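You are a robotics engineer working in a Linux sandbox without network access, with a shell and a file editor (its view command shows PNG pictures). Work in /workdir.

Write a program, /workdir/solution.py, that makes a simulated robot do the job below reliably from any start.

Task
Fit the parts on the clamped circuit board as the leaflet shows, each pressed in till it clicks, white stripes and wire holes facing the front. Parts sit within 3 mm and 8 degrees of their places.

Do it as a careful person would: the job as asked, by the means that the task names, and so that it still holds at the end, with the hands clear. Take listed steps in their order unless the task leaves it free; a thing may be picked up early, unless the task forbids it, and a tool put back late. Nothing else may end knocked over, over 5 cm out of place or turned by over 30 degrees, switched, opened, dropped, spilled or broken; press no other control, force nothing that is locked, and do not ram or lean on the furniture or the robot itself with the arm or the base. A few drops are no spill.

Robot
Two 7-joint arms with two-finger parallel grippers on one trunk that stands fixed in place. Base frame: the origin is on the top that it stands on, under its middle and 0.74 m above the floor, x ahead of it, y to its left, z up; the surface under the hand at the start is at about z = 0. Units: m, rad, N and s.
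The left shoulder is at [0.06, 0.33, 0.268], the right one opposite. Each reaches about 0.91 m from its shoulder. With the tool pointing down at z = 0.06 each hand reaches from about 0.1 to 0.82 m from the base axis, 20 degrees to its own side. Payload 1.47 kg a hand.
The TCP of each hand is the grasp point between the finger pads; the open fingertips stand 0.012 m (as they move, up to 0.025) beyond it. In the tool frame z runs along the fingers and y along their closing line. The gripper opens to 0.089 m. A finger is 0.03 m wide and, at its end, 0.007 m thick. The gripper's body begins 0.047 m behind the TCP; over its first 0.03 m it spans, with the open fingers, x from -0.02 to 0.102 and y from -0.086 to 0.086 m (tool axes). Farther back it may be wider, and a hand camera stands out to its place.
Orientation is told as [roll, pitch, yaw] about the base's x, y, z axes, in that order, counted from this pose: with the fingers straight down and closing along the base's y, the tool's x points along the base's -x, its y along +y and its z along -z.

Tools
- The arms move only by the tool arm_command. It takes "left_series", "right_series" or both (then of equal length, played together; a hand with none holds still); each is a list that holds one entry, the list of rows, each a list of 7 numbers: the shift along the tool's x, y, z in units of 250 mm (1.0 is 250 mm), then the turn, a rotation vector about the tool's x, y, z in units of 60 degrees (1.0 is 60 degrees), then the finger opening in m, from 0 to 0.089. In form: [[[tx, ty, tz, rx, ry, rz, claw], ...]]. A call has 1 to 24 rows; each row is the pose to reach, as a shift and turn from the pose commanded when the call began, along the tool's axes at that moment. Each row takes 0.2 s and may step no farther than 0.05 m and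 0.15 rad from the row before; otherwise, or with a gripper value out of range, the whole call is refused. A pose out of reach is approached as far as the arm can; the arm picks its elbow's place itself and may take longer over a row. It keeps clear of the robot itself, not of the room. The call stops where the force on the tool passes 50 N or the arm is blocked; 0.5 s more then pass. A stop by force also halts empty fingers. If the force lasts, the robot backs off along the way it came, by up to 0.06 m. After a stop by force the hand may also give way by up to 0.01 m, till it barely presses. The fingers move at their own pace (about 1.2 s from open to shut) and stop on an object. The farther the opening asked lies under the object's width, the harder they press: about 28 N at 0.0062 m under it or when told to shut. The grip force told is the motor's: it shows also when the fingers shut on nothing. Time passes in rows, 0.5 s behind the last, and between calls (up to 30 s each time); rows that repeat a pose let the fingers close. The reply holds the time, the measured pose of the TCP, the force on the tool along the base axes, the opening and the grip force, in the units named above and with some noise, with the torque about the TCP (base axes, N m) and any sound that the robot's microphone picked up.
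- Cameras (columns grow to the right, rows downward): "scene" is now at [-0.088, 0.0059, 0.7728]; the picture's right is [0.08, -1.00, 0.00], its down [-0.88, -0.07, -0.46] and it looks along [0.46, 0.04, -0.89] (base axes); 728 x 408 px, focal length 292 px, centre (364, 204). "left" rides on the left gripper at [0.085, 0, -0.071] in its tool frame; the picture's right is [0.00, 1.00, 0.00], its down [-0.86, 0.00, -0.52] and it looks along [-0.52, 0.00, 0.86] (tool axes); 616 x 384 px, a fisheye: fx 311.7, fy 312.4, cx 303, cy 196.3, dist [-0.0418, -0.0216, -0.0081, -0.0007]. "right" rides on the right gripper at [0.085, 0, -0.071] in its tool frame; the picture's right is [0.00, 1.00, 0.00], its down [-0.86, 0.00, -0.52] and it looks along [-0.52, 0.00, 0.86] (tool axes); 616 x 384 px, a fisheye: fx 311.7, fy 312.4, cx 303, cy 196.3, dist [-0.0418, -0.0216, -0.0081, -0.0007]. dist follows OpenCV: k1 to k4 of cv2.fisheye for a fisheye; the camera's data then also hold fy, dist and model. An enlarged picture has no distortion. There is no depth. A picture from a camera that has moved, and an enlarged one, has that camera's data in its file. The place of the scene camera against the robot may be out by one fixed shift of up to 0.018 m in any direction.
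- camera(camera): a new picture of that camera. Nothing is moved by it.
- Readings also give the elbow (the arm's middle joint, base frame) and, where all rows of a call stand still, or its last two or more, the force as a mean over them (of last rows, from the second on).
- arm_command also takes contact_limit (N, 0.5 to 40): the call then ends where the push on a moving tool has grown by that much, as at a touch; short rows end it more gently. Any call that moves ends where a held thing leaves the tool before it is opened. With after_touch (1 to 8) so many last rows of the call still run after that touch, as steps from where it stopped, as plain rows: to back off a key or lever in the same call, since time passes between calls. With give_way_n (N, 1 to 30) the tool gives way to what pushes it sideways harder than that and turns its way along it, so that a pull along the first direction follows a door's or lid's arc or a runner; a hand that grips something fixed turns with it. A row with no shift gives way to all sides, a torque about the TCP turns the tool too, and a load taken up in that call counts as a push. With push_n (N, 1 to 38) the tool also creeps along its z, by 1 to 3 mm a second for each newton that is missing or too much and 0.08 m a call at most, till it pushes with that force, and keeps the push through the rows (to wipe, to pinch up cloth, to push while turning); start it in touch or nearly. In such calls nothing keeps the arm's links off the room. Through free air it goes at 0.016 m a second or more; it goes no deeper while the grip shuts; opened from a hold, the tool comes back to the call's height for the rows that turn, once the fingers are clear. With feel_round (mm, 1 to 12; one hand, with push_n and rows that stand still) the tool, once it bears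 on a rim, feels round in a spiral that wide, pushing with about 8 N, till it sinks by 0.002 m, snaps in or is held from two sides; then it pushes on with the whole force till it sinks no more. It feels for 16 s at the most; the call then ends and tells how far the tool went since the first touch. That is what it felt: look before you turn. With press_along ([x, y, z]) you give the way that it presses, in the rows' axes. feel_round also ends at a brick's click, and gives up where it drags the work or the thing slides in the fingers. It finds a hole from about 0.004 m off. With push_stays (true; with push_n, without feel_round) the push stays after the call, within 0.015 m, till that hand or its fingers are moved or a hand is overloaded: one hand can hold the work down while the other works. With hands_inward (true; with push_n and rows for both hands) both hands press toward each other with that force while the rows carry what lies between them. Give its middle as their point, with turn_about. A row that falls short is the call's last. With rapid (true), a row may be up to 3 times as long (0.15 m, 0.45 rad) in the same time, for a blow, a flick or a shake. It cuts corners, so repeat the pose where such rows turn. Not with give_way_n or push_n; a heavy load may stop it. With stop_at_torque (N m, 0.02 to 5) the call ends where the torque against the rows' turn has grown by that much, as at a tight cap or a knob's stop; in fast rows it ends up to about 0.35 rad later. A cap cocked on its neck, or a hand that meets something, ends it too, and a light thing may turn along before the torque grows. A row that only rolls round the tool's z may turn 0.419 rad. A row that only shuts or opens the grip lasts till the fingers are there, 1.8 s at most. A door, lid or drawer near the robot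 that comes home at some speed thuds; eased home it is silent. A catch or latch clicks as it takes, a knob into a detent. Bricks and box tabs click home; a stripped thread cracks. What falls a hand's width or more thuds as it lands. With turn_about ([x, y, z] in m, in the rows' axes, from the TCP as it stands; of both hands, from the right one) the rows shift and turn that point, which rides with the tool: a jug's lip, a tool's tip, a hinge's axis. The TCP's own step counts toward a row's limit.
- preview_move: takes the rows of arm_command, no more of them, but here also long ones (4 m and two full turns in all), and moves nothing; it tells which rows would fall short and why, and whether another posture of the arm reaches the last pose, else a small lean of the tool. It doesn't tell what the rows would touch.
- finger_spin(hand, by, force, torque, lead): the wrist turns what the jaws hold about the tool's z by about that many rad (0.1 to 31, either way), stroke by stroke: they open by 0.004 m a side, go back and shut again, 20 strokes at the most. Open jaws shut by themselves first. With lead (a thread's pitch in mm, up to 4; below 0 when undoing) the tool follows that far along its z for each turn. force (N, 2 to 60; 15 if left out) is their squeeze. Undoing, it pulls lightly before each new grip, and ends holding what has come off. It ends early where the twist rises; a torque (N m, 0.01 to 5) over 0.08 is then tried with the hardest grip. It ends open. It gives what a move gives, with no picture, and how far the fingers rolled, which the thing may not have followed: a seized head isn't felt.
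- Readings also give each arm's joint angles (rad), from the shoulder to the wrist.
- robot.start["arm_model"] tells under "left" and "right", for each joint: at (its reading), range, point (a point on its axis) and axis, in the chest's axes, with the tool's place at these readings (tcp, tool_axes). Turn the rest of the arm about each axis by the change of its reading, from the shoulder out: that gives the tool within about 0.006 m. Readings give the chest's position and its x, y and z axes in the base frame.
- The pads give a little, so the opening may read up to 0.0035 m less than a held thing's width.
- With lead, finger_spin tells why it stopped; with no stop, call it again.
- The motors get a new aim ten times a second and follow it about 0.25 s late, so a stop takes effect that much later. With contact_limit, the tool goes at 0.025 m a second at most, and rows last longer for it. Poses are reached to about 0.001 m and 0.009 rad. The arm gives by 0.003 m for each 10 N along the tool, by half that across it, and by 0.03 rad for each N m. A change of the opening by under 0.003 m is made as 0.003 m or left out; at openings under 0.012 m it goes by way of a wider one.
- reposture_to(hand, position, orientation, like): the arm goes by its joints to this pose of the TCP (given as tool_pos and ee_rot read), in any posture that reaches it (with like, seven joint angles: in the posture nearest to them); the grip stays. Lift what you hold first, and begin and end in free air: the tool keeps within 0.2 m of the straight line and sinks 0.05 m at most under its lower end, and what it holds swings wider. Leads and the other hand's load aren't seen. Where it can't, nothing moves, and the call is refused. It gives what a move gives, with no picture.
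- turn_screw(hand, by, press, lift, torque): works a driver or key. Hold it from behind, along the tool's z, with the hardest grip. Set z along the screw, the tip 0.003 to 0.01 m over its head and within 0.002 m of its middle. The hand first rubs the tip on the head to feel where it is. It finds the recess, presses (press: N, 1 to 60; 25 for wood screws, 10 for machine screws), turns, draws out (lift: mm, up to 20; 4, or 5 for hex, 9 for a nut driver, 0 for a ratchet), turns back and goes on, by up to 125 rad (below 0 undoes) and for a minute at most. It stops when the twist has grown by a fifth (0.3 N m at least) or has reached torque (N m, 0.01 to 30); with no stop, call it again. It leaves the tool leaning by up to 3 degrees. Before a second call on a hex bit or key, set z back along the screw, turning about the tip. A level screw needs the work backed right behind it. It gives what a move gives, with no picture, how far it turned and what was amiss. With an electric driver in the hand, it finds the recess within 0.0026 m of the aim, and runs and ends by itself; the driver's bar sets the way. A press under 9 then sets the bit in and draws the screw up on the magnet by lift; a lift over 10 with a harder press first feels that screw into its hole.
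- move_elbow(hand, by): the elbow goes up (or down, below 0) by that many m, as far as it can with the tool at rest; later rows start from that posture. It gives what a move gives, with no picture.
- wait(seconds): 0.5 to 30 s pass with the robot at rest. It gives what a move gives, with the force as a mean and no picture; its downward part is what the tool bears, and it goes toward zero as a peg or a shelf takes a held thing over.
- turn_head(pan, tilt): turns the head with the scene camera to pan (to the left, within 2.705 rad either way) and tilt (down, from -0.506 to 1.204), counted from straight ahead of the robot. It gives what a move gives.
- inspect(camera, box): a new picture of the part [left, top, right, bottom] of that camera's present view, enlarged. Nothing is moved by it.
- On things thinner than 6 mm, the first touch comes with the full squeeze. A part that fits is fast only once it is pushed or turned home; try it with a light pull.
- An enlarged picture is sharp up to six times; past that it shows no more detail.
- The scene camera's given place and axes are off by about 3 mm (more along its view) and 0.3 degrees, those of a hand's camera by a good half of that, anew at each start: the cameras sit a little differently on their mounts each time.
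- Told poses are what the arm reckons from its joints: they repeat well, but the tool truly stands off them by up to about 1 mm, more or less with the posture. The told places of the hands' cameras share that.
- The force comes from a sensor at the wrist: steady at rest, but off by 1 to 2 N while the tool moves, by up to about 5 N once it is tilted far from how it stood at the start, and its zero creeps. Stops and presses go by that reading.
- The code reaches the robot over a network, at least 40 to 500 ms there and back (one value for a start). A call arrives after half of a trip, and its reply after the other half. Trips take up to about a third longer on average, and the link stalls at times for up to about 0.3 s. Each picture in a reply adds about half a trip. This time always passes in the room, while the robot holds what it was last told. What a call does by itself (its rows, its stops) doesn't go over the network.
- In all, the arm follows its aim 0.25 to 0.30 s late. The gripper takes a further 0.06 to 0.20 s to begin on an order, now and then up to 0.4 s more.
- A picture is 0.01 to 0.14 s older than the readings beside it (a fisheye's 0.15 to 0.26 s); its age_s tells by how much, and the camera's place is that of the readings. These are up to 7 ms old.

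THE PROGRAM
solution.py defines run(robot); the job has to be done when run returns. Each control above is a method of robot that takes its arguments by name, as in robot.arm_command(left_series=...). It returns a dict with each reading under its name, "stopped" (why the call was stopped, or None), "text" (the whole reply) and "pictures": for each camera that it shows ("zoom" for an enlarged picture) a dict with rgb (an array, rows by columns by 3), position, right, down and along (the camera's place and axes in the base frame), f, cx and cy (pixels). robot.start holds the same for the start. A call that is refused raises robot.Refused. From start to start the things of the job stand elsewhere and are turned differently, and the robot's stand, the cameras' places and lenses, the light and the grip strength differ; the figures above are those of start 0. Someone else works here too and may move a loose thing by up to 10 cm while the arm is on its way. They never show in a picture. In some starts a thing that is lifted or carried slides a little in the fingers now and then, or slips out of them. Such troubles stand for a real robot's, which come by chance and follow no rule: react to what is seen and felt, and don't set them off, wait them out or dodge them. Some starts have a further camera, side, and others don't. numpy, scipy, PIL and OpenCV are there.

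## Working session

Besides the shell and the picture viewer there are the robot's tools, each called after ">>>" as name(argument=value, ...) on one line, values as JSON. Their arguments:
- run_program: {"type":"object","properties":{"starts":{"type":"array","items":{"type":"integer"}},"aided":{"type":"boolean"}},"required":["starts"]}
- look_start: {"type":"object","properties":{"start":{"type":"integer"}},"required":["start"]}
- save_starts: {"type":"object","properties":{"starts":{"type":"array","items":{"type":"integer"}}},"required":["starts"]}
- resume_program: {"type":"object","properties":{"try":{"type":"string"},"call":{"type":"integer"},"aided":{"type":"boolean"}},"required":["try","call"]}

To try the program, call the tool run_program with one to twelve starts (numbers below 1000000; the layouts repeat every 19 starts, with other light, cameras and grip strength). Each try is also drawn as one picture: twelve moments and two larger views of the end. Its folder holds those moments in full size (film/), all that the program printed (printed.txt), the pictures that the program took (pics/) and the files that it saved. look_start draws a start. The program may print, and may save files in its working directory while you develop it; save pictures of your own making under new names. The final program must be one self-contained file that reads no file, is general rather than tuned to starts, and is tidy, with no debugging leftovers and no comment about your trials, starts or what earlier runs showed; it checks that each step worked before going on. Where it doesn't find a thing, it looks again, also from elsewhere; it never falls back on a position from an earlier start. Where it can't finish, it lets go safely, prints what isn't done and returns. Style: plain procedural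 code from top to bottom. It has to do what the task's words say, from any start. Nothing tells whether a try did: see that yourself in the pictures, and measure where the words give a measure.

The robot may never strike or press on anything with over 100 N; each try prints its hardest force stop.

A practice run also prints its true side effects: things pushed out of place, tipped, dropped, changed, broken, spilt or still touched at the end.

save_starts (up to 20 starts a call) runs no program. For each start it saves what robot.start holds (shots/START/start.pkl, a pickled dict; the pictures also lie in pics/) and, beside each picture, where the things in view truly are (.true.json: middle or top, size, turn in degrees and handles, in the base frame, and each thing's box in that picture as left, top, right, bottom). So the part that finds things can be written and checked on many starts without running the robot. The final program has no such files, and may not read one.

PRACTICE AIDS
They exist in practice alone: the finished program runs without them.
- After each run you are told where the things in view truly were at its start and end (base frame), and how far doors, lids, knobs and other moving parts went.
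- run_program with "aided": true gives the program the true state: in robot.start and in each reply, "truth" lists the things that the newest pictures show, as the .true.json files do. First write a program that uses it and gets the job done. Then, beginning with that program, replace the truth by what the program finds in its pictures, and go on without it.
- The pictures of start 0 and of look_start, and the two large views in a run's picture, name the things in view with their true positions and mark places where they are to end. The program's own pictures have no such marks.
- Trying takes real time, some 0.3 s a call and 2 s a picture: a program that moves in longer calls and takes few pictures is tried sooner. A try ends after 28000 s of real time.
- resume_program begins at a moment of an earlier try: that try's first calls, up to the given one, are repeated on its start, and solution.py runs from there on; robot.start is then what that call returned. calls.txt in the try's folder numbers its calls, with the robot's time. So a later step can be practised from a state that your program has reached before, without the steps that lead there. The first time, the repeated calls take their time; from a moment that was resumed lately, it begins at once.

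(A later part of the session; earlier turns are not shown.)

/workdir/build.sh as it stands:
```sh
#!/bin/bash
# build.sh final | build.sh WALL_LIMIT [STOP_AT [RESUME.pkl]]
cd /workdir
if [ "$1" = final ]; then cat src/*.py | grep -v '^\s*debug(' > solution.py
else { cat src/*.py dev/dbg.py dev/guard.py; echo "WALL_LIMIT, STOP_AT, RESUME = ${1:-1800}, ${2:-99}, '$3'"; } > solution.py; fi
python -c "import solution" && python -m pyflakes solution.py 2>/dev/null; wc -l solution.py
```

```bash
cd /workdir; grep -n -i 'roll' runs/045_start30/log.txt | cut -c1-220 | head -20; cat src/a_head.py src/h_grasp.py
```

```text
97:185 rolled 40 39
102:188 rolled 42 41
"""Fit eleven through-hole parts on the clamped board, in the leaflet's order.

A lying part is taken by its pin end with one hand and passed to the other hand,
which takes it by its top. Poses come from fitting shape models to pictures.
A pose is a pair (position, rotation matrix); lengths are in m unless marked mm.
"""
import itertools

import cv2
import numpy as np
from scipy.optimize import least_squares
from scipy.sparse import csr_matrix
from scipy.spatial import ConvexHull
from scipy.spatial.transform import Rotation

MM = 0.001
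HANDS = ("left", "right")
OTHER = {"left": "right", "right": "left"}
SIDE = {"left": 1, "right": -1}
UP = np.array([0.0, 0.0, 1.0])
TOOL_DOWN = np.diag([-1.0, 1.0, -1.0])


# ---------------------------------------------------------------- geometry

def turn(vector):
    return Rotation.from_rotvec(vector).as_matrix()


def turn_between(first, second):
    """Rotation vector, in the outer frame, that takes one rotation to the other."""
    return Rotation.from_matrix(second @ np.swapaxes(first, -1, -2)).as_rotvec()


def unit(vector):
    vector = np.asarray(vector, float)
    return vector / (np.linalg.norm(vector, axis=-1, keepdims=True) + 1e-12)


def axes_from(x, z):
    """Rotation with the given z axis and its x axis as near to x as can be."""
    z = unit(z)
    x = unit(x - z * np.dot(x, z))
    return np.stack([x, np.cross(z, x), z], 1)


def compose(outer, inner):
    return outer[0] + outer[1] @ inner[0], outer[1] @ inner[1]


def invert(pose):
    return -pose[1].T @ pose[0], pose[1].T


def place(pose, points):
    return np.asarray(points) @ pose[1].T + pose[0]


def shifted(pose, by):
    return pose[0] + by, pose[1]


def box(pose, low, high):
    """Obstacle (middle, axes, half sizes) that spans low..high (mm) in a pose's frame."""
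    low, high = np.array(low) * MM, np.array(high) * MM
    return place(pose, (low + high) / 2), pose[1], (high - low) / 2


def grown(boxes, margin):
    return [(middle, axes, half + margin) for middle, axes, half in boxes]


def box_distance(points, boxes):
    """Signed distance of each point to the nearest of the boxes."""
    nearest = np.full(points.shape[:-1], 1.0)
    for middle, axes, half in boxes:
        over = np.abs((points - middle) @ axes) - half
        outside = np.sqrt((np.maximum(over, 0) ** 2).sum(-1))
        nearest = np.minimum(nearest, outside + np.minimum(over.max(-1), 0))
    return nearest


def corners_of(low, high):
    return np.array(list(itertools.product(*zip(low, high)))) * MM


def meets_boxes(eye, points, boxes):
    """Which of the lines of sight from an eye to the points, and a little beyond, meet one of the boxes."""
    met = np.zeros(points.shape[:-1], bool)
    for middle, axes, half in boxes:
        start, rate = (eye - middle) @ axes, (points - eye) @ axes + 1e-9
        near, far = (-half * np.sign(rate) - start) / rate, (half * np.sign(rate) - start) / rate
        met |= np.maximum(near.max(-1), 0) < np.minimum(far.min(-1), 1.04)
    return met


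def meets_balls(eye, points, balls):
    """Which of the lines of sight from an eye to the points meet a ball (x, y, z, radius) that isn't close round the eye."""
    rays, met = unit(points - eye), np.zeros(points.shape[:-1], bool)
    for *middle, radius in balls:
        toward = middle - eye
        if toward @ toward > (radius + 0.02) ** 2:
            met |= rays @ toward > np.sqrt(toward @ toward - (radius + 0.003) ** 2)
    return met


# ---------------------------------------------------------------- taking hold of a part
# A part is taken by its "top" (ready to be fitted), by its "foot" (to be passed to the other hand),
# or "anyhow" (to be laid down where there is more room).

FINGER_HALF = 0.016
HOVER = 0.045
LEAST_AREA = 12
ROCKINGS = [0.14 * np.array([1, 2, 3, 2, 1, 0, -1, -2, -3, -2, -1, 0] * 2),
            *(side * 0.115 * np.array([1, 2, 3, 4, 3, 2, 1, 0] * 2) for side in (1, -1))]


def finger_points(widths, margin):
    """For each width, points in the room that the fingers sweep, counted from the middle between their tips."""
    x, side, share, level = np.array(list(itertools.product(np.linspace(-1, 1, 9), (1, -1), (0, 0.5, 1), range(5)))).T
    back, thickness = np.array([(0, 7), (5, 8), (11, 13), (22, 13), (35, 14)])[level.astype(int)].T * MM
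    y = side * (np.asarray(widths)[:, None] / 2 + MM + share * (margin + thickness - MM))
    return np.stack(np.broadcast_arrays(x * FINGER_HALF, y, -back), -1)


def pinch(model, axes, tips):
    """For fingertip places in a part's frame: those places centred on what the pads meet, its widths and areas (mm2).

    Pins bear a pad only with their ends.
    """
    faces = model["faces"]
    bearing = np.where(faces[:, 7] == PAINTS.index("pin"), LEAST_AREA * (abs(axes[2, 1]) > 0.95), faces[:, 6])
    x, y, z = (faces[:, :3] @ axes).T
    spots = tips @ axes
    inside = np.minimum(0.015 - np.abs(x - spots[:, :1]), spots[:, 2:] - MM - z)
    ends = [np.where(inside > -1.5 * MM, side * y, -1).max(1) for side in (1, -1)]
    areas = [((inside > 1.5 * MM) & (side * y > end[:, None] - 0.6 * MM)) @ bearing for side, end in zip((1, -1), ends)]
    spots[:, 1] = (ends[0] - ends[1]) / 2
    return spots @ axes.T, ends[0] + ends[1], np.minimum(*areas)


def tip_places(kind, role, axes):
    """Fingertip places to try, in the part's frame, and a bonus for the deeper and more central ones."""
    model = MODELS[kind]
    if role == "top":
        heights = np.arange(max(0.008, model["top"] - 0.022), model["top"] - 0.006, MM)
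        return np.outer(heights, UP), 30 * (model["top"] - heights)
    if role == "foot":
        depths = np.arange(0, 14, 0.5) * MM
        return UP * FOOT[kind] * MM + FINGER_HALF * axes[:, 0] + np.outer(depths, axes[:, 2]), 30 * depths
    across, depths = np.array(list(itertools.product(np.arange(-21, 22, 3), np.arange(-14, 13, 1.5)))).T * MM
    return UP * model["top"] / 2 + np.outer(across, axes[:, 0]) + np.outer(depths, axes[:, 2]), 15 * depths - 1500 * across ** 2


def grasp_attitudes(model, pose, role):
    """Ways of turning the hand to a part, as the tool's axes in the part's frame, each with its merit."""
    level = np.arctan2(pose[1][2, 0], -pose[1][2, 1])
    rolls = [turn(UP * roll) for roll in (level + np.arange(24) * np.pi / 12 if model["round"] else np.arange(4) * np.pi / 2)]
    from_top = np.array([[0, 1, 0], [1, 0, 0], [0, 0, -1]])
    if role == "top":
        return [(roll @ from_top, 1) for roll in rolls]
    if role == "foot":
        return [(roll @ turn([slant - np.pi / 2, 0, 0]) @ from_top, 1 - 2.5 * abs(slant)) for roll in rolls for slant in (0, -0.2, 0.2)]
    angles = np.arange(16) * np.pi / 8
    across = [(roll @ turn([angle, 0, 0]) @ from_top, 0.6 * abs(np.sin(angle))) for roll in rolls for angle in angles]
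    return across + [(turn(UP * (angle + level * model["round"])) @ turn([0, way, 0]) @ from_top, -0.7)
                     for angle in np.arange(32) * np.pi / 16 for way in (np.pi / 2, -np.pi / 2)]


def grasp_options(cell, thing, role):
    """The best grasp that is clear of the surroundings, for each way of turning the hand to the part."""
    model, pose = MODELS[thing["kind"]], thing["pose"]
    near = [other for other in obstacles(cell, thing) if box_distance(thing["point"], [other]) < 0.08]
    options = []
    for axes, merit in grasp_attitudes(model, pose, role):
        rotation = pose[1] @ axes
        tilt = np.arccos(np.clip(-rotation[2, 2], -1, 1))
        if tilt > (1.2 if role == "anyhow" else 0.9):
            continue
        tips, bonus = tip_places(thing["kind"], role, axes)
        tips, widths, areas = pinch(model, axes, tips)
        tips = place(pose, tips)
        centres = tips - np.outer(finger_reach(widths.clip(0)), rotation[:, 2])
        firm = (areas >= LEAST_AREA) & (column_gap(cell, centres, rotation) > 0.001 + cell["shyness"] / 3)
        tips, centres, widths = tips[firm], centres[firm], widths[firm]
        merits = merit + np.minimum(areas[firm] / 100, 1) + bonus[firm] - tilt ** 2
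        for place_tried, axes_tried in cell["attempted"]:
            merits -= (np.linalg.norm(tips - place_tried, axis=1) < 0.012) * (np.linalg.norm(rotation - axes_tried) < 0.25)
        found = []
        for margin in (0.007, 0.0035) if firm.any() else ():
            points = tips[:, None] + finger_points(widths, margin) @ rotation.T
            gaps = box_distance(points, near).min(1)
            rated = merits + 60 * margin + 120 * np.minimum(gaps, 0.005)
            rated[(gaps < 1.2 * MM) | (points[..., 2].min(1) < 1.3 * MM)] = -np.inf
            k = rated.argmax()
            found.append({"merit": rated[k], "tool": (centres[k], rotation), "tips": tips[k], "width": widths[k],
                          "opening": widths[k] + 2 * margin, "role": role})
        options += sorted((option for option in found if option["merit"] > -np.inf), key=lambda option: -option["merit"])[:1]
    return options


def block_holding(cell, thing):
    """The kitting block in which a pin of an upright part sticks, or None."""
    pins = place(thing["pose"], np.array([(x, y, -PIN_LENGTH / 2) for x, y in SHAPES[thing["kind"]][1]]) * MM)
    for block in cell["blocks"]:
        if thing["pose"][1][2, 2] > 0.9 and box_distance(pins, [block]).min() < 1.5 * MM:
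            return block
    return None


def rocked(tool, point, angle):
    """A tool pose tipped round a point toward one of its fingers."""
    rotation = turn(angle * unit(np.cross(tool[1][:, 1], UP)))
    return point + rotation @ (tool[0] - point), rotation @ tool[1]


def holding_ways(cell, hand, thing, pulling):
    """Postures and poses for pressing shut fingertips on the block that holds a part, clear of the other arm's posture."""
    middle, axes, half = block_holding(cell, thing)
    points = place((middle, axes), list(itertools.product(np.linspace(-0.08, 0.08, 7), np.linspace(-0.055, 0.055, 5), [half[2]])))
    away = np.linalg.norm(points - thing["pose"][0], axis=1)
    usable = (away > 0.055) & (box_distance(points, [other["box"] for other in cell["loose"]]) > 0.025)
    shut, shoulder = dict(cell, width={**cell["width"], hand: 0}), cell["arm"][hand]["points"][0]
    for point in points[usable][np.argsort(away[usable] + 0.5 * np.linalg.norm(points[usable] - shoulder, axis=1))][:12]:
        homeward = unit((shoulder - point) * (1, 1, 0))
        for aside, lean, roll in itertools.product((0, -0.5, 0.5, -1.1, 1.1), (0.6, 0.95), (0, np.pi)):
            rotation = axes_from(UP, -UP * np.cos(lean) - turn(UP * aside) @ homeward * np.sin(lean)) @ turn(UP * roll)
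            tool = backed_off((point + UP * FINGER_HALF * np.sin(lean), rotation), finger_reach(0))
            found = find_posture(shut, hand, [shifted(tool, 0.04 * UP), tool], pulling)
            if found and found[0] < 3 and clearance(shut, hand, found[1], [], pulling)[0] > 0.025:
                yield found[1], tool


def plan_grasp(cell, thing, roles):
    """The best grasp in one of the roles, with the hand that can make it; or None.

    A part that sticks in a block is taken across its width, with room to rock it to both sides or at least to one.
    """
    stuck = block_holding(cell, thing) is not None
    options = [option for role in roles for option in grasp_options(cell, thing, role)]
    if stuck:
        options = [dict(option, rocking=rocking, merit=option["merit"] + 100 * option["width"] + np.ptp(rocking))
                   for option in options if abs(option["tool"][1][2, 1]) < 0.1 for rocking in ROCKINGS]
    plans = []
    for option in sorted(options, key=lambda option: -option["merit"])[:120 if stuck else 40]:
        if plans and option["merit"] < max(plan["merit"] for plan in plans):
            break
        way = [backed_off(option["tool"], HOVER), option["tool"]]
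        if stuck:
            way += [rocked(option["tool"], thing["pose"][0], end(option["rocking"])) for end in (min, max)]
        for hand in HANDS:
            trial = dict(cell, width={**cell["width"], hand: option["opening"]})
            found = find_posture(trial, hand, way)
            if found and (not stuck or any(holding_ways(trial, OTHER[hand], thing, found[1]))):
                cost = 0.3 * found[0] + 0.05 * is_parked(cell, hand) + 0.3 * abs(thing["point"][1] - 0.3 * SIDE[hand])
                plans.append(dict(option, hand=hand, way=way, merit=option["merit"] - cost))
    return max(plans, key=lambda plan: plan["merit"], default=None)


def choose_grasp(cell, thing, roles):
    """A plan in one of the roles, or else for moving the part; None, and the part is passed over, if there is none.

    Where there seems to be no room, unrecognised spots beside the part are taken for its own shadow.
    """
    for _ in range(2):
        plan = plan_grasp(cell, thing, roles) or plan_grasp(cell, thing, ("anyhow",))
        if plan:
            return plan
        cell["loose"] = [other for other in cell["loose"] if other["kind"] or np.linalg.norm(other["point"] - thing["point"]) > 0.06]
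    thing["tried"].add(thing["kind"])
    return None


def stiffness(axes, shift, twist):
    """A hold for refine: so stiff along and about each of three axes."""
    zero = np.zeros((3, 3))
    return np.block([[axes @ np.diag(shift) @ axes.T, zero], [zero, 1e-4 * axes @ np.diag(twist) @ axes.T]])


def squared_up(model, pose, width):
    """A part's pose in the tool frame once the pads have turned its faces to them and pushed it to the middle."""
    closing = pose[1][1].copy()
    if model["round"] and abs(closing[2]) < 0.7:
        closing[2] = 0
    else:
        closing[np.abs(closing) < np.abs(closing).max()] = 0
    rotation = turn(np.cross(pose[1] @ unit(closing), [0, 1, 0])) @ pose[1]
    pose = place(pose, model["middle"]) - rotation @ model["middle"], rotation
    centred, widths, _ = pinch(model, rotation.T, place(invert(pose), [UP * finger_reach(width)]))
    return shifted(pose, -place(pose, centred[0]) * (0, 1, 0) * (widths[0] > 0))


def grip(cell, hand, kind, pose, width):
    """Shut the fingers on the part at a pose; True if they come to rest at its width."""
    in_hand = squared_up(MODELS[kind], compose(invert(tool_pose(cell, hand)), pose), width)
    reached = set_fingers(cell, hand, 0)
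    cell["holds"][hand] = {"kind": kind, "pose": in_hand}
    debug("grip", hand, kind, round(width, 4), reached, cell["reading"][hand + "_grasp_force"])
    return width - 0.004 < reached < width + 0.0025


def still_holds(cell, hand):
    """Whether the part is still between the fingers; if not, the table has to be surveyed again."""
    if cell["holds"][hand] and cell["width"][hand] < 0.004:
        debug("LOST", hand, cell["holds"][hand]["kind"], tool_pose(cell, hand)[0])
        cell["holds"][hand], cell["stale"] = None, True
    return cell["holds"][hand] is not None


def let_go(cell, hand, opening):
    set_fingers(cell, hand, min(opening, OPEN))
    cell["holds"][hand] = None
    withdraw(cell, hand, HOVER)


def hold_down(cell, hand, thing):
    """Press on the block that holds a part, and keep pressing; True if the hand bears on it."""
    set_fingers(cell, hand, 0)
    for joints, tool in itertools.islice(holding_ways(cell, hand, thing, joints_of(cell, OTHER[hand])), 6):
        if travel(cell, hand, joints, shifted(tool, 0.04 * UP)):
            slide(cell, hand, shifted(tool, 0.003 * UP))
            command(cell, hand, np.zeros((3, 6)), push_n=30, press_along=(-UP @ tool[1]).tolist(), push_stays=True)
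            return wrench(cell, hand)[0, 2] > 10
    return False


def pull_out(cell, thing, plan):
    """Rock a part out of its block, gripping it anew each round, while the other hand holds the block down.

    True if the part is free and in the hand.
    """
    hand, pose, tool = plan["hand"], thing["pose"], tool_pose(cell, plan["hand"])
    unloaded, free = wrench(cell, hand), False
    room = plan["tips"][2] - FINGER_HALF * abs(tool[1][2, 0]) - pose[0][2]
    deep = shifted(tool, -UP * np.clip(room - 0.003, 0, 0.008))
    pressed = hold_down(cell, OTHER[hand], thing)
    for pull in np.minimum(3 + np.arange(20 if pressed else 0), 7) * MM:
        set_fingers(cell, hand, plan["width"] + 0.008)
        if slide(cell, hand, deep, step=0.005, contact_limit=12)["stopped"]:
            break
        if not grip(cell, hand, thing["kind"], shifted(pose, -0.003 * UP), plan["width"]):
            break
        command(cell, hand, [row_between(deep, shifted(rocked(deep, pose[0], angle), (pull + 0.25 * MM * k) * UP))
                             for k, angle in enumerate(plan["rocking"])])
        debug("rocked", wrench(cell, hand) - unloaded, cell["width"], cell["reading"]["stopped"])
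        free = cell["width"][hand] > 0.004 and (np.linalg.norm(wrench(cell, hand) - unloaded, axis=1) < (1.2, 0.08)).all()
        if free:
            lift(cell, hand, 0.02)
            break
    if not free:
        set_fingers(cell, hand, plan["opening"])
    if not is_parked(cell, OTHER[hand]):
        withdraw(cell, OTHER[hand], HOVER)
        park(cell, OTHER[hand])
    return free


def pick(cell, thing, plan):
    """Take a part as planned, after a last look at it, and lift it; True if the hand holds it and nothing else."""
    hand, model = plan["hand"], MODELS[thing["kind"]]
    grasp = compose(invert(thing["pose"]), plan["tool"])
    cell["attempted"].append((plan["tips"], plan["tool"][1]))
    set_fingers(cell, hand, plan["opening"])
    if not go_to(cell, hand, plan["way"]):
        return False
    view, unloaded = look(cell, hand, thing["point"], 0.04), wrench(cell, hand)
    score, pose = best_fit(model, [thing["pose"]], [view], (2.5, 1.2, 0.6), stiffness(np.eye(3), (0.2, 0.2, 300), (300, 300, 30)))
    debug("last look", model, thing["pose"], pose, score, view)
    if score < 0.3 * LEAST_EVIDENCE:
        return False
    tool = shifted(plan["tool"], (compose(pose, grasp)[0] - plan["tool"][0]) * (1, 1, 0))
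    if not close_in(cell, hand, tool, HOVER - 0.01):
        return False
    if pull_out(cell, thing, plan) if "rocking" in plan else grip(cell, hand, thing["kind"], pose, plan["width"]):
        lift(cell, hand, 0.06)
        debug("load", wrench(cell, hand) - unloaded)
        if (unloaded - wrench(cell, hand))[0, 2] < 1.4 or box_distance(thing["point"], cell["blocks"]) > 0.025:
            forget(cell, thing)
            return still_holds(cell, hand)
        slide(cell, hand, tool, step=0.005, contact_limit=8)
        cell["stale"] = True
    let_go(cell, hand, max(plan["opening"], cell["width"][hand] + 0.006))
    return False


def pose_in_fingers(kind, pose, view):
    """The pose that a hand's picture shows for a held part, which may have slid, skewed or rolled from a pose."""
    model, axes = MODELS[kind], view["tool"][1]
    middle, by_top = place(pose, model["middle"]), abs(axes[:, 2] @ pose[1][:, 2]) > 0.7
    shift = (0.6, 10, 0.6) if by_top else (1.5, 10, 1.5)
    hold = stiffness(axes, shift, (3 if model["round"] and not by_top else 300, 3, 300))
    score, fitted = best_fit(model, [pose], [view], (1.5, 0.8, 0.5), hold)
    slips = [compose((middle + axes @ (x, 0, z), turn(angle * axes[:, 1])), shifted(pose, -middle))
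             for x, z, angle in itertools.product((-0.003, 0, 0.003), np.arange(-9, 7, 3) * MM, (-0.25, 0, 0.25))]
    slipped = best_fit(model, slips, [view], (2, 1, 0.5), hold)
    debug("slipped", round(score), round(slipped[0]))
    if slipped[0] > score + 6:
        score, fitted = slipped
    skews = [compose((middle, turn(angle * axes[:, axis])), shifted(fitted, -middle)) for axis in (0, 2) for angle in (-0.15, 0.15)]
    skewed = best_fit(model, skews, [view], (2, 1, 0.5), stiffness(axes, shift, (3, 3, 3)))
    debug("skewed", round(score), round(skewed[0]))
    if skewed[0] > score + 15:
        score, fitted = skewed
    if by_top or model["round"]:
        others = [np.pi] if by_top else np.arange(1, 12) * np.pi / 6
        same, rolled = (best_fit(model, [compose(fitted, (np.zeros(3), turn(UP * roll))) for roll in rolls], [view], (1, 0.5), hold)
                        for rolls in ([0], others))
        debug("rolled", round(same[0]), round(rolled[0]))
        only_lettering_differs = kind == "film capacitor"
        if rolled[0] > max(score, same[0]) + (0 if only_lettering_differs else 10):
            score, fitted = rolled
    debug("in hand", model, pose, fitted, score, view)
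    return fitted


def look_in_hand(cell, hand, also=None):
    """Measure how the part sits in the fingers. Returns the picture, which may show a further point; None if it is gone."""
    held = cell["holds"][hand]
    middle = place(compose(tool_pose(cell, hand), held["pose"]), MODELS[held["kind"]]["middle"])
    view = look(cell, hand, middle if also is None else (middle + also) / 2, 0.036 if also is None else 0.048)
    if not still_holds(cell, hand):
        return None
    held["pose"] = compose(invert(view["tool"]), pose_in_fingers(held["kind"], compose(view["tool"], held["pose"]), view))
    return view


def free_places(cell, hand):
    """Places on the mat with room all round and well within reach; near ones that were not used before come first."""
    points = np.array(list(itertools.product(np.arange(0.18, 0.56, 0.02), np.arange(-0.56, 0.57, 0.02), [0.005])))
    merit = np.minimum(box_distance(points, obstacles(cell) + grown(cell["tall"], 0.08)), 0.065)
    merit -= 0.04 * np.linalg.norm(points - tool_pose(cell, hand)[0], axis=1)
    for arm in cell["arm"].values():
        merit -= 0.5 * np.maximum(0, 0.27 - np.linalg.norm((points - arm["points"][0])[:, :2], axis=1))
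    for used, _ in cell["attempted"][-3:]:
        merit -= 0.02 * (np.linalg.norm(points - used, axis=1) < 0.06)
    return points[np.argsort(-merit)[:150:3]] * (1, 1, 0)


def resting_lean(held):
    """How far to lean the tool about its closing line for a held part to rest on a side, or on four pins."""
    rotation = held["pose"][1]
    if MODELS[held["kind"]]["round"]:
        sides = [np.cross(rotation[:, 2], [0, 1, 0]) if abs(rotation[1, 2]) < 0.5 else UP]
    else:
        sides = [side for side in rotation.T[:2] if abs(side[1]) < 0.5]
    sides += [-side for side in sides]
    if len(SHAPES[held["kind"]][1]) == 4 and abs(rotation[1, 2]) < 0.5:
        sides.append(-rotation[:, 2])
    return np.clip(min((np.arctan2(side[0], side[2]) for side in sides), key=abs), -0.8, 0.8)


def put_down(cell, hand):
    """Lay what a hand holds on a free place, as nearly flat as the grasp allows, and let go."""
    if not still_holds(cell, hand):
        return
    held = cell["holds"][hand]
    model, lean = MODELS[held["kind"]], resting_lean(held)
    width = cell["width"][hand]
    solid = np.vstack([place(held["pose"], model["corners"]), finger_points([width], 0)[0] + UP * finger_reach(width)])
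    for point in free_places(cell, hand):
        plans = []
        for heading in np.arange(8) * np.pi / 4:
            rotation = turn(UP * heading) @ TOOL_DOWN @ turn([0, -lean, 0])
            tool = point - rotation @ place(held["pose"], model["middle"]) * (1, 1, 0) - UP * (solid @ rotation[2]).min(), rotation
            found = find_posture(cell, hand, [shifted(tool, 0.05 * UP), shifted(tool, 0.002 * UP)])
            if found:
                plans.append((found[0], tool))
        tool = min(plans, key=lambda plan: plan[0])[1] if plans else None
        if tool and go_to(cell, hand, [shifted(tool, 0.05 * UP), shifted(tool, 0.002 * UP)]):
            slide(cell, hand, shifted(tool, 0.012 * UP))
            slide(cell, hand, shifted(tool, -0.003 * UP), step=0.003, contact_limit=4)
            cell["loose"].append(dict(as_thing(held["kind"], compose(tool, held["pose"])), point=point + 0.012 * UP))
            break
    else:
        tool = tool_pose(cell, hand)
        slide(cell, hand, shifted(tool, -UP * tool[0][2]), step=0.01, contact_limit=4)
        cell["stale"] = True
    debug("put down", hand, tool[0])
    let_go(cell, hand, width + 0.014)
```

```bash
cd /workdir; cat src/i_fit.py src/g_find.py
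```

```text
# ---------------------------------------------------------------- passing a part on and fitting it
ON_PINS = (PIN_LENGTH - 0.3) * MM


def hand_over(cell, giver):
    """Pass a part that is held by its foot to the other hand, which takes it by its top; True if that holds it."""
    taker, held = OTHER[giver], cell["holds"][giver]
    model, side = MODELS[held["kind"]], SIDE[giver]
    rotation = turn([0, 1.05, 0]) @ axes_from(np.array([0, side, -1.0]), [0, -side, -1])
    crossed = np.array([[0, 0, 1], [0, -1, 0], [1, 0, 0]])

    def taking():
        """The taker's pose in the giver's tool frame, and the width and area that it would hold."""
        tips = np.array([-FINGER_HALF - 0.002, 0, place(held["pose"], UP * (model["top"] - 0.005))[2]])
        _, widths, areas = pinch(model, held["pose"][1].T @ crossed, place(invert(held["pose"]), tips[None]))
        width = np.clip(widths[0], 0.01, 0.05)
        return backed_off((tips, crossed), finger_reach(width)), width, areas[0]

    relative, width, _ = taking()
    set_fingers(cell, taker, width + 0.014)
    for height in (0.1, 0.125, 0.15):
        station = backed_off((np.array([max(0.18, cell["board"][0][0] - 0.145), 0, height]), rotation), 0.02)
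        meeting = compose(station, relative)
        ways = {giver: [station, backed_off(station, HOVER)], taker: [backed_off(meeting, HOVER), meeting]}
        if all(find_posture(cell, hand, poses) for hand, poses in ways.items()):
            break
    if not (all(go_to(cell, hand, poses) and still_holds(cell, giver) for hand, poses in ways.items()) and look_in_hand(cell, giver)):
        return False
    relative, width, area = taking()
    debug("taking", relative[0] / MM, width, area)
    if area < LEAST_AREA or held["pose"][1][0, 2] > -0.88:
        return False
    if not (close_in(cell, taker, compose(tool_pose(cell, giver), relative), 0.025) and still_holds(cell, giver)):
        withdraw(cell, taker, HOVER)
        return False
    if not grip(cell, taker, held["kind"], compose(tool_pose(cell, giver), held["pose"]), width):
        let_go(cell, taker, width + 0.02)
        return False
    let_go(cell, giver, cell["width"][giver] + 0.014)
    park(cell, giver)
    return still_holds(cell, taker)


def seat_on(board, index):
    _, x, y = PLACES[index]
    return compose(board, (np.array([x, y, 0]) * MM, np.eye(3)))


def over_seat(cell, hand, seat, height):
    """The tool pose that puts the held part so high over its seat."""
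    return compose(shifted(seat, height * UP), invert(cell["holds"][hand]["pose"]))


def height_over(cell, hand, seat):
    return compose(tool_pose(cell, hand), cell["holds"][hand]["pose"])[0][2] - seat[0][2]


def take_aim(cell, hand, index):
    """Hold the part over its place and measure both in one picture; returns the seat's pose, or None."""
    held, seat = cell["holds"][hand], seat_on(cell["board"], index)
    if held["kind"] == "ring choke" and held["pose"][1][0, 1] > 0:
        held["pose"] = compose(held["pose"], (np.zeros(3), turn(UP * np.pi)))
    for _ in range(3):
        hover = over_seat(cell, hand, seat, 0.02)
        if np.linalg.norm(tool_pose(cell, hand)[0] - hover[0]) > 0.02 or np.linalg.norm(tool_pose(cell, hand)[1] - hover[1]) > 0.3:
            if tool_pose(cell, hand)[0][2] < 0.1:
                lift(cell, hand, 0.04)
            if not (go_to(cell, hand, [shifted(hover, 0.045 * UP), shifted(hover, -0.015 * UP)]) and still_holds(cell, hand)):
                return None
        slide(cell, hand, hover, step=0.012)
        view = look_in_hand(cell, hand, seat[0])
        if view is None:
            return None
        holes, pixels = find_rings(view, cell["board"], HOLES, 4)
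        board, count = fit_board(view, cell["board"], holes, pixels, (0.05, 0.05, 10, 3))
        seat = seat_on(board, index)
        debug("aim", count, (seat[0] - seat_on(cell["board"], index)[0]) / MM)
        aimed = over_seat(cell, hand, seat, 0.02)
        if np.linalg.norm(aimed[0] - hover[0]) < 0.003 and np.linalg.norm(turn_between(aimed[1], hover[1])) < 0.08:
            break
    return seat


def bear_down(cell, hand, home, force):
    """Go down toward a tool position in steps, till a click is heard or a force is reached, and ease off again.

    Under a load the arm gives outward, so a loaded step is steered inward and away from any sideways force.
    While the pins still stand on top of the board, the force stays below that at which a part slides in the fingers.
    Returns the least height over that position.
    """
    unloaded, load, aim = wrench(cell, hand)[0], np.zeros(3), tool_pose(cell, hand)[0]
    inward, off = unit((cell["arm"][hand]["points"][0] - home) * (1, 1, 0)), aim - home
    for _ in range(20):
        steer = (0.6 * inward + np.clip(0.2 * load, -1, 1)) * MM if load[2] > 1.5 else -0.6 * off
        shift = steer * (1, 1, 0) - 2 * MM * UP
        nudge(cell, hand, shift)
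        aim, load, off = aim + shift, wrench(cell, hand)[0] - unloaded, tool_pose(cell, hand)[0] - home
        debug("step", ((aim - home) / MM).round(1), (off / MM).round(1), load.round(1), cell["clicked"])
        if cell["clicked"] or off[2] < -2.5 * MM or load[2] > (force if off[2] < ON_PINS else min(force, 10)):
            break
    nudge(cell, hand, home + off - aim)
    return off[2]


def feel_depth(cell, hand, seat, aside):
    """Set the pins down beside their holes to learn how far the part is from the camera, which pictures show poorly.

    False if they don't touch about where they should.
    """
    held = cell["holds"][hand]
    beside = over_seat(cell, hand, compose(seat, (aside, np.eye(3))), 0)
    slide(cell, hand, shifted(beside, 0.01 * UP), step=0.006, contact_limit=5)
    excess = bear_down(cell, hand, beside[0], 3) - PIN_LENGTH * MM
    debug("depth", held["kind"], excess / MM)
    ray = held["pose"][0] - cell["mount"][hand]
    held["pose"] = shifted(held["pose"], -ray * excess / (beside[1] @ ray)[2])
    lift(cell, hand, 0.005)
    return still_holds(cell, hand) and abs(excess) < 0.006


def push_home(cell, hand, kind, seat):
    """Let go of a part that stands in its holes, and press on its top with the shut fingertips."""
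    let_go(cell, hand, cell["width"][hand] + 0.008)
    rotation = axes_from(tool_pose(cell, hand)[1][:, 0], -UP)
    on_top = backed_off((seat[0] + UP * MODELS[kind]["top"], rotation), finger_reach(0))
    slide(cell, hand, backed_off(on_top, 0.03))
    set_fingers(cell, hand, 0)
    slide(cell, hand, backed_off(on_top, 0.009), step=0.008)
    debug("hop", "tips", np.zeros(3))
    bear_down(cell, hand, on_top[0], 34)
    withdraw(cell, hand, HOVER)


def press_in(cell, hand, seat, spiral):
    """Press the held part into its seat, feeling round for the holes if the pins stay on top; True if it has sunk in."""
    home = over_seat(cell, hand, seat, 0)
    slide(cell, hand, shifted(home, 0.011 * UP))
    debug("hop", 0, ((tool_pose(cell, hand)[0] - home[0]) / MM).round(1))
    height = bear_down(cell, hand, home[0], 30)
    if height > 0.004 and not cell["clicked"] and still_holds(cell, hand):
        debug("hop", spiral, ((tool_pose(cell, hand)[0] - home[0]) / MM).round(1))
        command(cell, hand, np.zeros((3, 6)), push_n=8, press_along=(-UP @ home[1]).tolist(), feel_round=spiral)
        debug("felt", cell["reading"]["stopped"], ((tool_pose(cell, hand)[0] - home[0]) / MM).round(1))
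        if not cell["clicked"]:
            height = bear_down(cell, hand, home[0] + (tool_pose(cell, hand)[0] - home[0]) * (1, 1, 0), 30)
    return height < 0.004


def insert(cell, hand, index):
    """Fit the held part at its place, aiming anew and feeling wider after a miss; True once it has clicked home."""
    kind, x, _ = PLACES[index]
    for spiral in (2, 3, 4):
        seat = take_aim(cell, hand, index)
        if seat is None:
            return False
        cell["clicked"] = False
        sunk = feel_depth(cell, hand, seat, np.array([-2 * np.sign(x), -3.5, 0]) * MM) and press_in(cell, hand, seat, spiral)
        if cell["clicked"]:
            let_go(cell, hand, cell["width"][hand] + 0.008)
        elif sunk and look_in_hand(cell, hand) and height_over(cell, hand, seat) < 0.0035:
            push_home(cell, hand, kind, seat)
            cell["stale"] |= not cell["clicked"]
        if not still_holds(cell, hand):
            break
        lift(cell, hand, 0.012)
    if not cell["clicked"]:
        lift(cell, hand, 0.04)
    return cell["clicked"]


def fit_part(cell, index):
    """Find, take and fit the part for one place, beginning anew after a mishap; True if it is fitted."""
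    kind, missed = PLACES[index][0], 0
    cell["failed"], cell["shyness"] = {hand: [] for hand in HANDS}, 0
    cell["to fit"] = list(dict.fromkeys(later for later, _, _ in PLACES[index:]))
    for _ in range(10):
        thing = find_part(cell, kind)
        if thing is None:
            return False
        plan = choose_grasp(cell, thing, ("top", "foot") if missed % 3 < 2 else ())
        debug("plan", kind, plan and {k: v for k, v in plan.items() if k not in ("tool", "way")})
        if not (plan and pick(cell, thing, plan)):
            missed += 1
        elif plan["role"] != "anyhow":
            hand = plan["hand"]
            if plan["role"] == "foot":
                hand = OTHER[hand] if hand_over(cell, hand) else None
            if hand and insert(cell, hand, index):
                cell["fitted"].append(as_thing(kind, seat_on(cell["board"], index)))
                return True
        if cell["holds"]["left"] or cell["holds"]["right"]:
            missed = 0
        for hand in HANDS:
            put_down(cell, hand)
    return False


def new_cell(robot):
    """All that the program knows; till it has looked, the whole table counts as cluttered."""
    start = robot.start
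    cell = {"robot": robot, "lens": start["pictures"], "arm": {hand: read_arm(start, hand) for hand in HANDS},
            "asked": dict.fromkeys(HANDS, OPEN), "holds": dict.fromkeys(HANDS), "mount": dict.fromkeys(HANDS, CAMERA_AT),
            "mat": dict.fromkeys(HANDS), "scene error": np.zeros(3), "rounds": 0, "stale": False, "clicked": False,
            "tall": [box(standing(0, 0), (520, -400, 0), (800, 400, 270))],
            "low": [box(standing(0, 0), (-1000, -1000, 0), (1000, 1000, 60))], "loose": [], "fitted": [],
            "attempted": [], "failed": {hand: [] for hand in HANDS}, "shyness": 0}
    note(cell, start)
    return cell


def out_of_place(cell):
    """The kinds of the fitted parts that don't show at their places in a last look over the board."""
    gone = []
    for low, high in ((-92, -2), (47, 96)):
        parts = [part for part, (_, x, _) in zip(cell["fitted"], PLACES) if low <= x <= high]
        views = two_views(cell, place(cell["board"], np.array([(low + high) / 2, 0, 15]) * MM), 0.085) if parts else []
        for part in parts if views else []:
            own = [{key: value for key, value in view.items() if key != "paints"} for view in views]
            score, pose = best_fit(MODELS[part["kind"]], [part["pose"]], own, (1.5, 0.8, 0.5), stiffness(np.eye(3), (3, 3, 3), (300, 300, 300)))
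            debug("closing", part["kind"], round(score), (pose[0] - part["pose"][0]) / MM)
            if score < -LEAST_EVIDENCE:
                gone.append(part["kind"])
    return gone


def fit_parts(cell):
    """Fit the parts in the leaflet's order, ending at one that can't be fitted; returns the kinds that are missing."""
    try:
        for index in range(len(cell["fitted"]), len(PLACES)):
            debug("=====", index, cell)
            if not fit_part(cell, index):
                break
    except cell["robot"].Refused as refusal:
        print("The robot refused a move:", refusal)
        for hand in HANDS:
            put_down(cell, hand)
    missing = out_of_place(cell) + [kind for kind, _, _ in PLACES[len(cell["fitted"]):]]
    for hand in HANDS:
        park(cell, hand)
    return missing


def run(robot):
    cell = new_cell(robot)
    if not learn_cell(cell):
        print("Not done: the circuit board was not found, so no part is fitted.")
        return
    missing = fit_parts(cell)
    print("Not done: " + ", ".join(missing) + " not fitted." if missing else "All parts are fitted and clicked home.")


# ---------------------------------------------------------------- picking out one part

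# Seen from above: size (mm), shares of orange, yellow and blue, and brightness against the mat.
LOOKS = {"mains terminal": (22, 0.95, 0, 0, 0), "output terminal": (20, 0, 0, 0, 0.17),
         "dimming module": (25, 0, 0, 0, 0.45), "film capacitor": (27, 0, 0.8, 0, 0.1),
         "output capacitor": (22, 0, 0, 0.7, -0.2), "ring choke": (26, 0.4, 0.07, 0, -0.45),
         "transistor cooler": (36, 0, 0, 0, 0.1), "transformer": (38, 0, 0.5, 0, -0.2),
         "bulk capacitor": (30, 0, 0, 0, -0.45)}
UPRIGHT_LOOKS = {"bulk capacitor": (21, 0, 0, 0, 0.4), "output capacitor": (16, 0, 0, 0.3, 0.3)}
LEAST_EVIDENCE = 22
SURE_EVIDENCE = 42


def unlikeness(spot, kind):
    looks = LOOKS[kind], UPRIGHT_LOOKS.get(kind, LOOKS[kind])
    return (np.linalg.norm(np.subtract(spot["looks"], looks) / (7, 0.2, 0.2, 0.2, 0.25), axis=1) + (0, 1.5)).min()


def as_thing(kind, pose):
    model = MODELS[kind]
    return {"kind": kind, "pose": pose, "point": place(pose, model["middle"]), "tried": set(),
            "box": box(pose, model["low"] / MM, model["high"] / MM)}


def forget(cell, thing):
    cell["loose"] = [other for other in cell["loose"] if other is not thing]


def in_sight(cell, eye, point):
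    """Whether neither the furniture nor the robot's trunk hides the surroundings of a point."""
    around = point + 0.02 * np.vstack([np.eye(3)[:2], -np.eye(3)[:2]])
    trunk = trunk_balls(cell)
    trunk = trunk[trunk[:, 2] > 0.04]
    return not (meets_boxes(eye, around, grown(cell["tall"], -0.012)) | meets_balls(eye, around, trunk - (0, 0, 0, 0.01))).any()


def two_views(cell, point, radius):
    """Two pictures of a place from above, taken by the hand that gets there best; none if no hand does."""
    plans, roomy = [], dict(cell, tall=grown(cell["tall"], 0.012))
    for lean, distance in ((0.35, 0.19), (0.1, 0.22), (0.7, 0.2), (-0.2, 0.25), (1.0, 0.22)):
        for hand, heading in itertools.product(HANDS, np.arange(6) * np.pi / 3):
            pose = aim_pose(point, heading, lean, distance)
            poses = [shifted(pose, side * 0.045 * pose[1][:, 1]) for side in (1, -1)]
            if all(in_sight(cell, place(pose, CAMERA_AT), point) for pose in poses):
                found = find_posture(dict(roomy, width={**cell["width"], hand: OPEN}), hand, poses)
                if found:
                    plans.append((found[0] - 1.5 * SIDE[hand] * point[1] - 0.2 * is_parked(cell, OTHER[hand]), hand, poses))
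        for _, hand, poses in sorted(plans, key=lambda plan: plan[0])[:3]:
            set_fingers(cell, hand, OPEN)
            if go_to(cell, hand, poses):
                first = look(cell, hand, point, radius)
                slide(cell, hand, poses[1])
                return [first, look(cell, hand, point, radius)]
    return []


def plausible_kinds(cell, wanted, views, point):
    """The kinds yet to be fitted that what shows near a point could be mistaken for, if it may be the wanted one."""
    seen = [colours(crop(view, point, 1.0, 28)) for view in views]
    areas = np.array([sum(layers[name].sum() for layers in seen) / len(seen) for name in ("orange", "yellow", "blue")])
    if min((1 - layers["mat"]).sum() for layers in seen) < 80:
        return []
    marks = {kind: np.array(LOOKS[kind][1:4]) > 0.3 for kind in cell["to fit"]}
    kinds = [kind for kind, mark in marks.items() if (areas[mark] > 25).all()
             and (not marks[wanted].any() or (mark == marks[wanted]).all())]
    return kinds if wanted in kinds else []


def examine(cell, wanted, points, enough):
    """The part that shows best near some points, as (evidence, pose, kind); it stops at one that shows well enough."""
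    middle = np.mean(points, 0)
    views = two_views(cell, middle, 0.035 + np.abs(points - middle).max())
    sunk_blocks = [(middle - PIN_LENGTH * MM * UP, axes, half) for middle, axes, half in cell["blocks"]]
    solids = [TABLE] + fixture_boxes(cell["board"]) + sunk_blocks + fitted_boxes(cell)
    best = -np.inf, None, None
    for point in points if views else []:
        kinds = plausible_kinds(cell, wanted, views, point)
        if kinds:
            best = max(best, locate(kinds, views, point, solids), key=lambda fit: fit[0])
        if best[0] > enough:
            break
    debug("examine", wanted, middle, best, views)
    return best


def enter(cell, kind, pose):
    """Put a recognised part on the list of loose things, in place of the spots that it explains."""
    thing = as_thing(kind, pose)
    footprint = [(thing["box"][0], thing["box"][1], thing["box"][2] + 0.006)]
    cell["loose"] = [other for other in cell["loose"]
                     if box_distance(other["point"] + np.outer([0, 0.012, 0.024], UP), footprint).min() > 0] + [thing]
    return thing


def search_spots(cell, kind, limit):
    """Look closely at the loose things that are not too unlike a kind, till one proves to be of it."""
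    def rank(spot):
        if kind in spot["tried"] or spot["kind"] not in (None, kind):
            return np.inf
        if spot["kind"]:
            return 0.3
        doubt = unlikeness(spot, kind) + max(0, 3 - 6 * spot["strength"])
        doubt += 3 * (box_distance(spot["point"], cell["tall"]) < 0.02 or spot["point"][0] < 0.04)
        return doubt * (0.3 if spot.get("fresh") else 1) * (0.3 if floor_under(cell, spot["point"]) > 0.02 else 1)

    around = 0.018 * np.array([(0, 0, 0), (1, 0, 0), (-1, 0, 0), (0, 1, 0), (0, -1, 0)])
    for _ in range(7):
        if cell["stale"]:
            survey_again(cell)
        spot = min(cell["loose"], key=rank, default=None)
        if spot is None or rank(spot) > limit:
            break
        expected = spot["kind"] or (not spot.get("fresh") and rank(spot) < 2)
        spot["tried"].add(kind)
        score, pose, found = examine(cell, kind, spot["point"] + around, SURE_EVIDENCE)
        if score > LEAST_EVIDENCE:
            thing = enter(cell, found, pose)
            if found == kind:
                return thing
        elif expected:
            cell["stale"] = True
    return None


def search_fixture(cell, kind, sections):
    """Look over sections of the fixture, against which a colourless part doesn't stand out from afar."""
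    for xs, height in sections:
        points = np.array(list(itertools.product(xs, np.arange(-56, 57, 28), [height]))) * MM
        score, pose, found = examine(cell, kind, place(shifted(cell["board"], -UP * BOARD_TOP), points), 1.5 * SURE_EVIDENCE)
        if score > SURE_EVIDENCE:
            thing = enter(cell, found, pose)
            if found == kind:
                return thing
    return None


def find_part(cell, kind):
    """A loose part of a kind with its pose; where none shows, the table and the fixture are searched again."""
    ends = [((-137,), 18), ((137,), 18)]
    board = [((x - 28, x, x + 28), 36) for x in (-84, 0, 84)]
    for limit, sections in ((3.5, ends), (5.0, board), (8.0, ends)):
        thing = search_spots(cell, kind, limit) or search_fixture(cell, kind, sections)
        if thing:
            return thing
        cell["stale"] = True
        if sections is board:
            cell["loose"] = []
    return None
```

```bash
cd /workdir; cat src/b_models.py; ./build.sh 4000; ls runs/045_start30 | head -30
```

```text
# ---------------------------------------------------------------- shapes of the parts
# A part's frame (mm): the origin is the middle of its underside, z is up and its front faces -y.

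def block(paint, low, high, bevel=0.0):
    """A convex solid (paint, corner points): a box with bevelled edges."""
    middle, half = (np.array(high) + low) / 2, (np.array(high) - low) / 2
    return paint, np.array([middle + sign * (half - bevel + bevel * axis)
                            for sign in itertools.product((-1, 1), repeat=3) for axis in np.eye(3)])


def barrel(paint, profile, x=0.0, y=0.0, angles=np.arange(0, 360, 11.25)):
    """A convex solid of revolution about z, from its (radius, height) profile."""
    angles = np.radians(angles)
    return paint, np.array([(x + r * np.sin(a), y - r * np.cos(a), z) for r, z in profile for a in angles])


def lettering(top, inked, blank):
    """Strips (from x, to x) of a part's top that are printed on, and strips that are not."""
    return [block(paint, (a, -2, top - 1), (b, 2, top + 0.15))
            for paint, strips in (("ink", inked), ("blank", blank)) for a, b in strips]


def terminal(paint, length, screws):
    solids = [block(paint, (-length / 2, -7, 0), (length / 2, 7, 17), 0.8)]
    for x in screws:
        solids += [barrel("any", ((2.8, 16), (2.8, 17.3)), x, angles=np.arange(0, 360, 30)),
                   block("hole", (x - 2.6, -7.3, 3), (x + 2.6, -6, 10))]
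    return solids


def can(paint, radius, height):
    return [barrel(paint, ((radius - 0.8, 0), (radius, 0.8), (radius, height - 0.8), (radius - 0.8, height))),
            barrel("any", ((radius - 2, height - 1), (radius - 2, height + 0.3))),
            barrel("white", ((radius + 0.1, 1), (radius + 0.1, height - 0.7), (radius - 0.7, height + 0.1),
                             (radius - 2.2, height + 0.1)), angles=np.linspace(-33, 33, 7))]


def choke():
    winding = (5, -6.3), (11.9, -6.3), (12.3, -5.9), (12.3, 5.9), (11.9, 6.3), (5, 6.3)
    ring = [barrel("core", ((10.6, -5.5), (11.4, -4.7), (11.4, 4.7), (10.6, 5.5)), angles=np.arange(0, 360, 15)),
            barrel("any", ((6, -5.6), (6, 5.6)), angles=np.arange(0, 360, 22.5)),
            *(barrel("coil", winding, angles=side + np.linspace(-62, 62, 9)) for side in (90, 270))]
    return ([block("black", (-14, -10, 0), (14, 10, 4), 0.7)]
            + [(paint, points[:, [0, 2, 1]] + (0, 0, 16.2)) for paint, points in ring])


def cooler():
    screw = barrel("any", ((2.8, -8.3), (2.8, -7)), angles=np.arange(0, 360, 36))[1][:, [0, 2, 1]] + (0, 0, 16)
    return ([block("metal", (-17, -3, 0), (17, 0, 30), 0.4), block("black", (-8, -8, 0), (8, -2, 22), 0.6), ("any", screw)]
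            + [block("metal", (x - 0.6, -0.5, 0), (x + 0.6, 8, 30)) for x in np.linspace(-16.4, 16.4, 7)])


def transformer():
    return [block("black", (-18, -16, 0), (18, 16, 5.2), 0.8), block("black", (-19, -7, 4), (19, 7, 29), 1.2),
            block("yellow", (-12.8, -14.8, 7.3), (12.8, 14.8, 25.6), 1.5), block("white", (-15, -5, 28), (15, 5, 29.2)),
            *lettering(29.2, [(3.5, 6)], [(-6, -3.5)])]


def dimmer():
    return [block("white", (-11, -7.5, 0), (11, 7.5, 18), 0.55), *lettering(18, [(-1.3, 0.1), (6.7, 8)], [(-6, -4)])]


def film():
    return [block("yellow", (-13, -6, 0), (13, 6, 20), 0.6), *lettering(20, [(0.4, 1.6)], [(-2.7, -0.9)])]


SHAPES = {
    "mains terminal": (terminal("orange", 26, (-8, 0, 8)), ((-8, 0), (8, 0))),
    "output terminal": (terminal("grey", 18, (-4, 4)), ((-4, 0), (4, 0))),
    "dimming module": (dimmer(), ((-7, -3), (7, -3), (0, 3.5))),
    "film capacitor": (film(), ((-9, 0), (9, 0))),
    "output capacitor": (can("blue", 8, 25), ((-3.75, 0), (3.75, 0))),
    "ring choke": (choke(), ((-9, -5), (9, -5), (-9, 5), (9, 5))),
    "transistor cooler": (cooler(), ((-12, 3), (12, 3), (0, -4))),
    "transformer": (transformer(), ((-12, -11), (12, -11), (-6, 11), (6, 11))),
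    "bulk capacitor": (can("black", 11, 35), ((-5, 0), (5, 0))),
}
# How far up from its underside (mm) the fingers reach that hold a part by its foot.
FOOT = {"mains terminal": 6.5, "output terminal": 6.5, "dimming module": 7, "film capacitor": 8, "output capacitor": 10,
        "ring choke": 7, "transistor cooler": 12, "transformer": 11, "bulk capacitor": 15}
PLACES = [("mains terminal", -92, -34), ("output terminal", 96, -34), ("dimming module", -46, -30),
          ("film capacitor", -92, 28), ("output capacitor", 96, 40), ("output capacitor", 96, 4),
          ("ring choke", -46, 28), ("transistor cooler", 47, -34), ("transformer", 47, 26),
          ("bulk capacitor", -2, 30), ("bulk capacitor", -2, -28)]
HOLES = np.array([(x + dx, y + dy, 0) for kind, x, y in PLACES for dx, dy in SHAPES[kind][1]]) * MM
BOARD_TOP = 0.024
PIN_LENGTH = 6.0
PAINTS = ["orange", "yellow", "blue", "coil", "core", "black", "grey", "white", "metal", "pin", "hole", "ink", "blank", "any"]
EDGE_WEIGHTS = {"pin": 1.8, "metal": 0.4, "coil": 0.5, "hole": 1.5, "ink": 0.0, "blank": 0.0}


def sample_solid(paint, points):
    """Samples along the edges and over the faces of a convex solid, and its bounding planes."""
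    hull = ConvexHull(points * MM)
    normals, edges, faces = hull.equations[:, :3], [], []
    random = np.random.default_rng(0)
    for face, (corners, neighbours) in enumerate(zip(hull.points[hull.simplices], hull.neighbors)):
        for k, other in enumerate(neighbours):
            if other > face and normals[face] @ normals[other] < 0.9999:
                a, b = np.delete(corners, k, 0)
                length = np.linalg.norm(b - a) / MM
                count = max(1, round(length))
                edges += [(*(a + (b - a) * (i + 0.5) / count), *unit(b - a), *normals[face], *normals[other],
                           length / count * EDGE_WEIGHTS.get(paint, 1)) for i in range(count)]
        area = np.linalg.norm(np.cross(corners[1] - corners[0], corners[2] - corners[0])) / 2 / MM ** 2
        patch = 0.4 if np.ptp(points, axis=0).max() < 8 else 4.0
        faces += [(*(share @ corners), *normals[face], patch, PAINTS.index(paint))
                  for share in random.dirichlet((1, 1, 1), int(area / patch + random.random()))]
    return np.array(edges), np.array(faces).reshape(-1, 8), np.unique(hull.equations.round(7), axis=0)


def build_model(solids, pins=()):
    spikes = [barrel("pin", ((0.7, 0), (0.7, 1.5 - PIN_LENGTH), (0.2, -PIN_LENGTH)), x, y, np.arange(0, 360, 36))
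              for x, y in pins]
    edges, faces, planes = zip(*(sample_solid(*solid) for solid in solids + spikes))
    corners = np.vstack([points for _, points in solids + spikes]) * MM
    return {"edges": np.vstack(edges), "faces": np.vstack(faces), "planes": np.vstack(planes[:len(solids)]),
            "firsts": np.cumsum([0] + [len(group) for group in planes[:len(solids) - 1]]),
            "corners": corners[ConvexHull(corners).vertices], "middle": (corners.min(0) + corners.max(0)) / 2,
            "low": corners.min(0), "high": corners.max(0), "top": corners[:, 2].max(), "round": len(solids[0][1]) > 24}


def is_hidden(model, points, eye):
    """Which of the points have one of the model's solids between them and the eye."""
    normals, offsets = model["planes"][:, :3], model["planes"][:, 3] + 0.08 * MM
    outside = points @ normals.T + offsets
    rate = eye @ normals.T + offsets - outside
    crossing = -outside / np.where(rate == 0, 1e-12, rate)
    enters = np.maximum.reduceat(np.where(rate < 0, crossing, 0), model["firsts"], 1)
    leaves = np.minimum.reduceat(np.where(rate >= 0, crossing, 1), model["firsts"], 1)
    return (np.maximum(enters, 0) < leaves).any(1)


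def visible_edges(model, eye):
    """Points, directions and lengths (mm; creases count less) of the edge samples seen from an eye."""
    edges = model["edges"]
    rays = unit(eye - edges[:, :3])
    first, second = (edges[:, 6:9] * rays).sum(1), (edges[:, 9:12] * rays).sum(1)
    bend = (edges[:, 6:9] * edges[:, 9:12]).sum(1)
    outline = first * second < 0
    crease = (first > 0) & (second > 0) & (bend < 0.75)
    weight = edges[:, 12] * np.linalg.norm(np.cross(edges[:, 3:6], rays), axis=1)
    weight *= outline + crease * np.where(bend < 0.3, 0.6, 0.25)
    edges, weight = edges[weight > 0.02], weight[weight > 0.02]
    seen = ~is_hidden(model, edges[:, :3], eye)
    return edges[seen, :3], edges[seen, 3:6], weight[seen]


def visible_faces(model, eye):
    """Points, paints and apparent areas (mm2) of the face samples seen from an eye."""
    faces = model["faces"]
    facing = (faces[:, 3:6] * unit(eye - faces[:, :3])).sum(1)
    faces, facing = faces[facing > 0.15], facing[facing > 0.15]
    seen = ~is_hidden(model, faces[:, :3], eye)
    return faces[seen, :3], faces[seen, 7].astype(int), (faces[:, 6] * facing)[seen]
2130 solution.py
calls.txt
cell3.pkl
d001_map.jpg
d002_examine.jpg
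d002_examine.pkl
d003_lastlook.jpg
d003_lastlook.pkl
d004_examine.jpg
d004_examine.pkl
d005_map.jpg
d006_examine.jpg
d006_examine.pkl
d007_lastlook.jpg
d007_lastlook.pkl
d008_examine.jpg
d008_examine.pkl
d009_lastlook.jpg
d009_lastlook.pkl
d010_inhand.jpg
d010_inhand.pkl
d011_inhand.jpg
d011_inhand.pkl
d012_inhand.jpg
d012_inhand.pkl
film
film.png
log.txt
pics
printed.txt
solution.py
```

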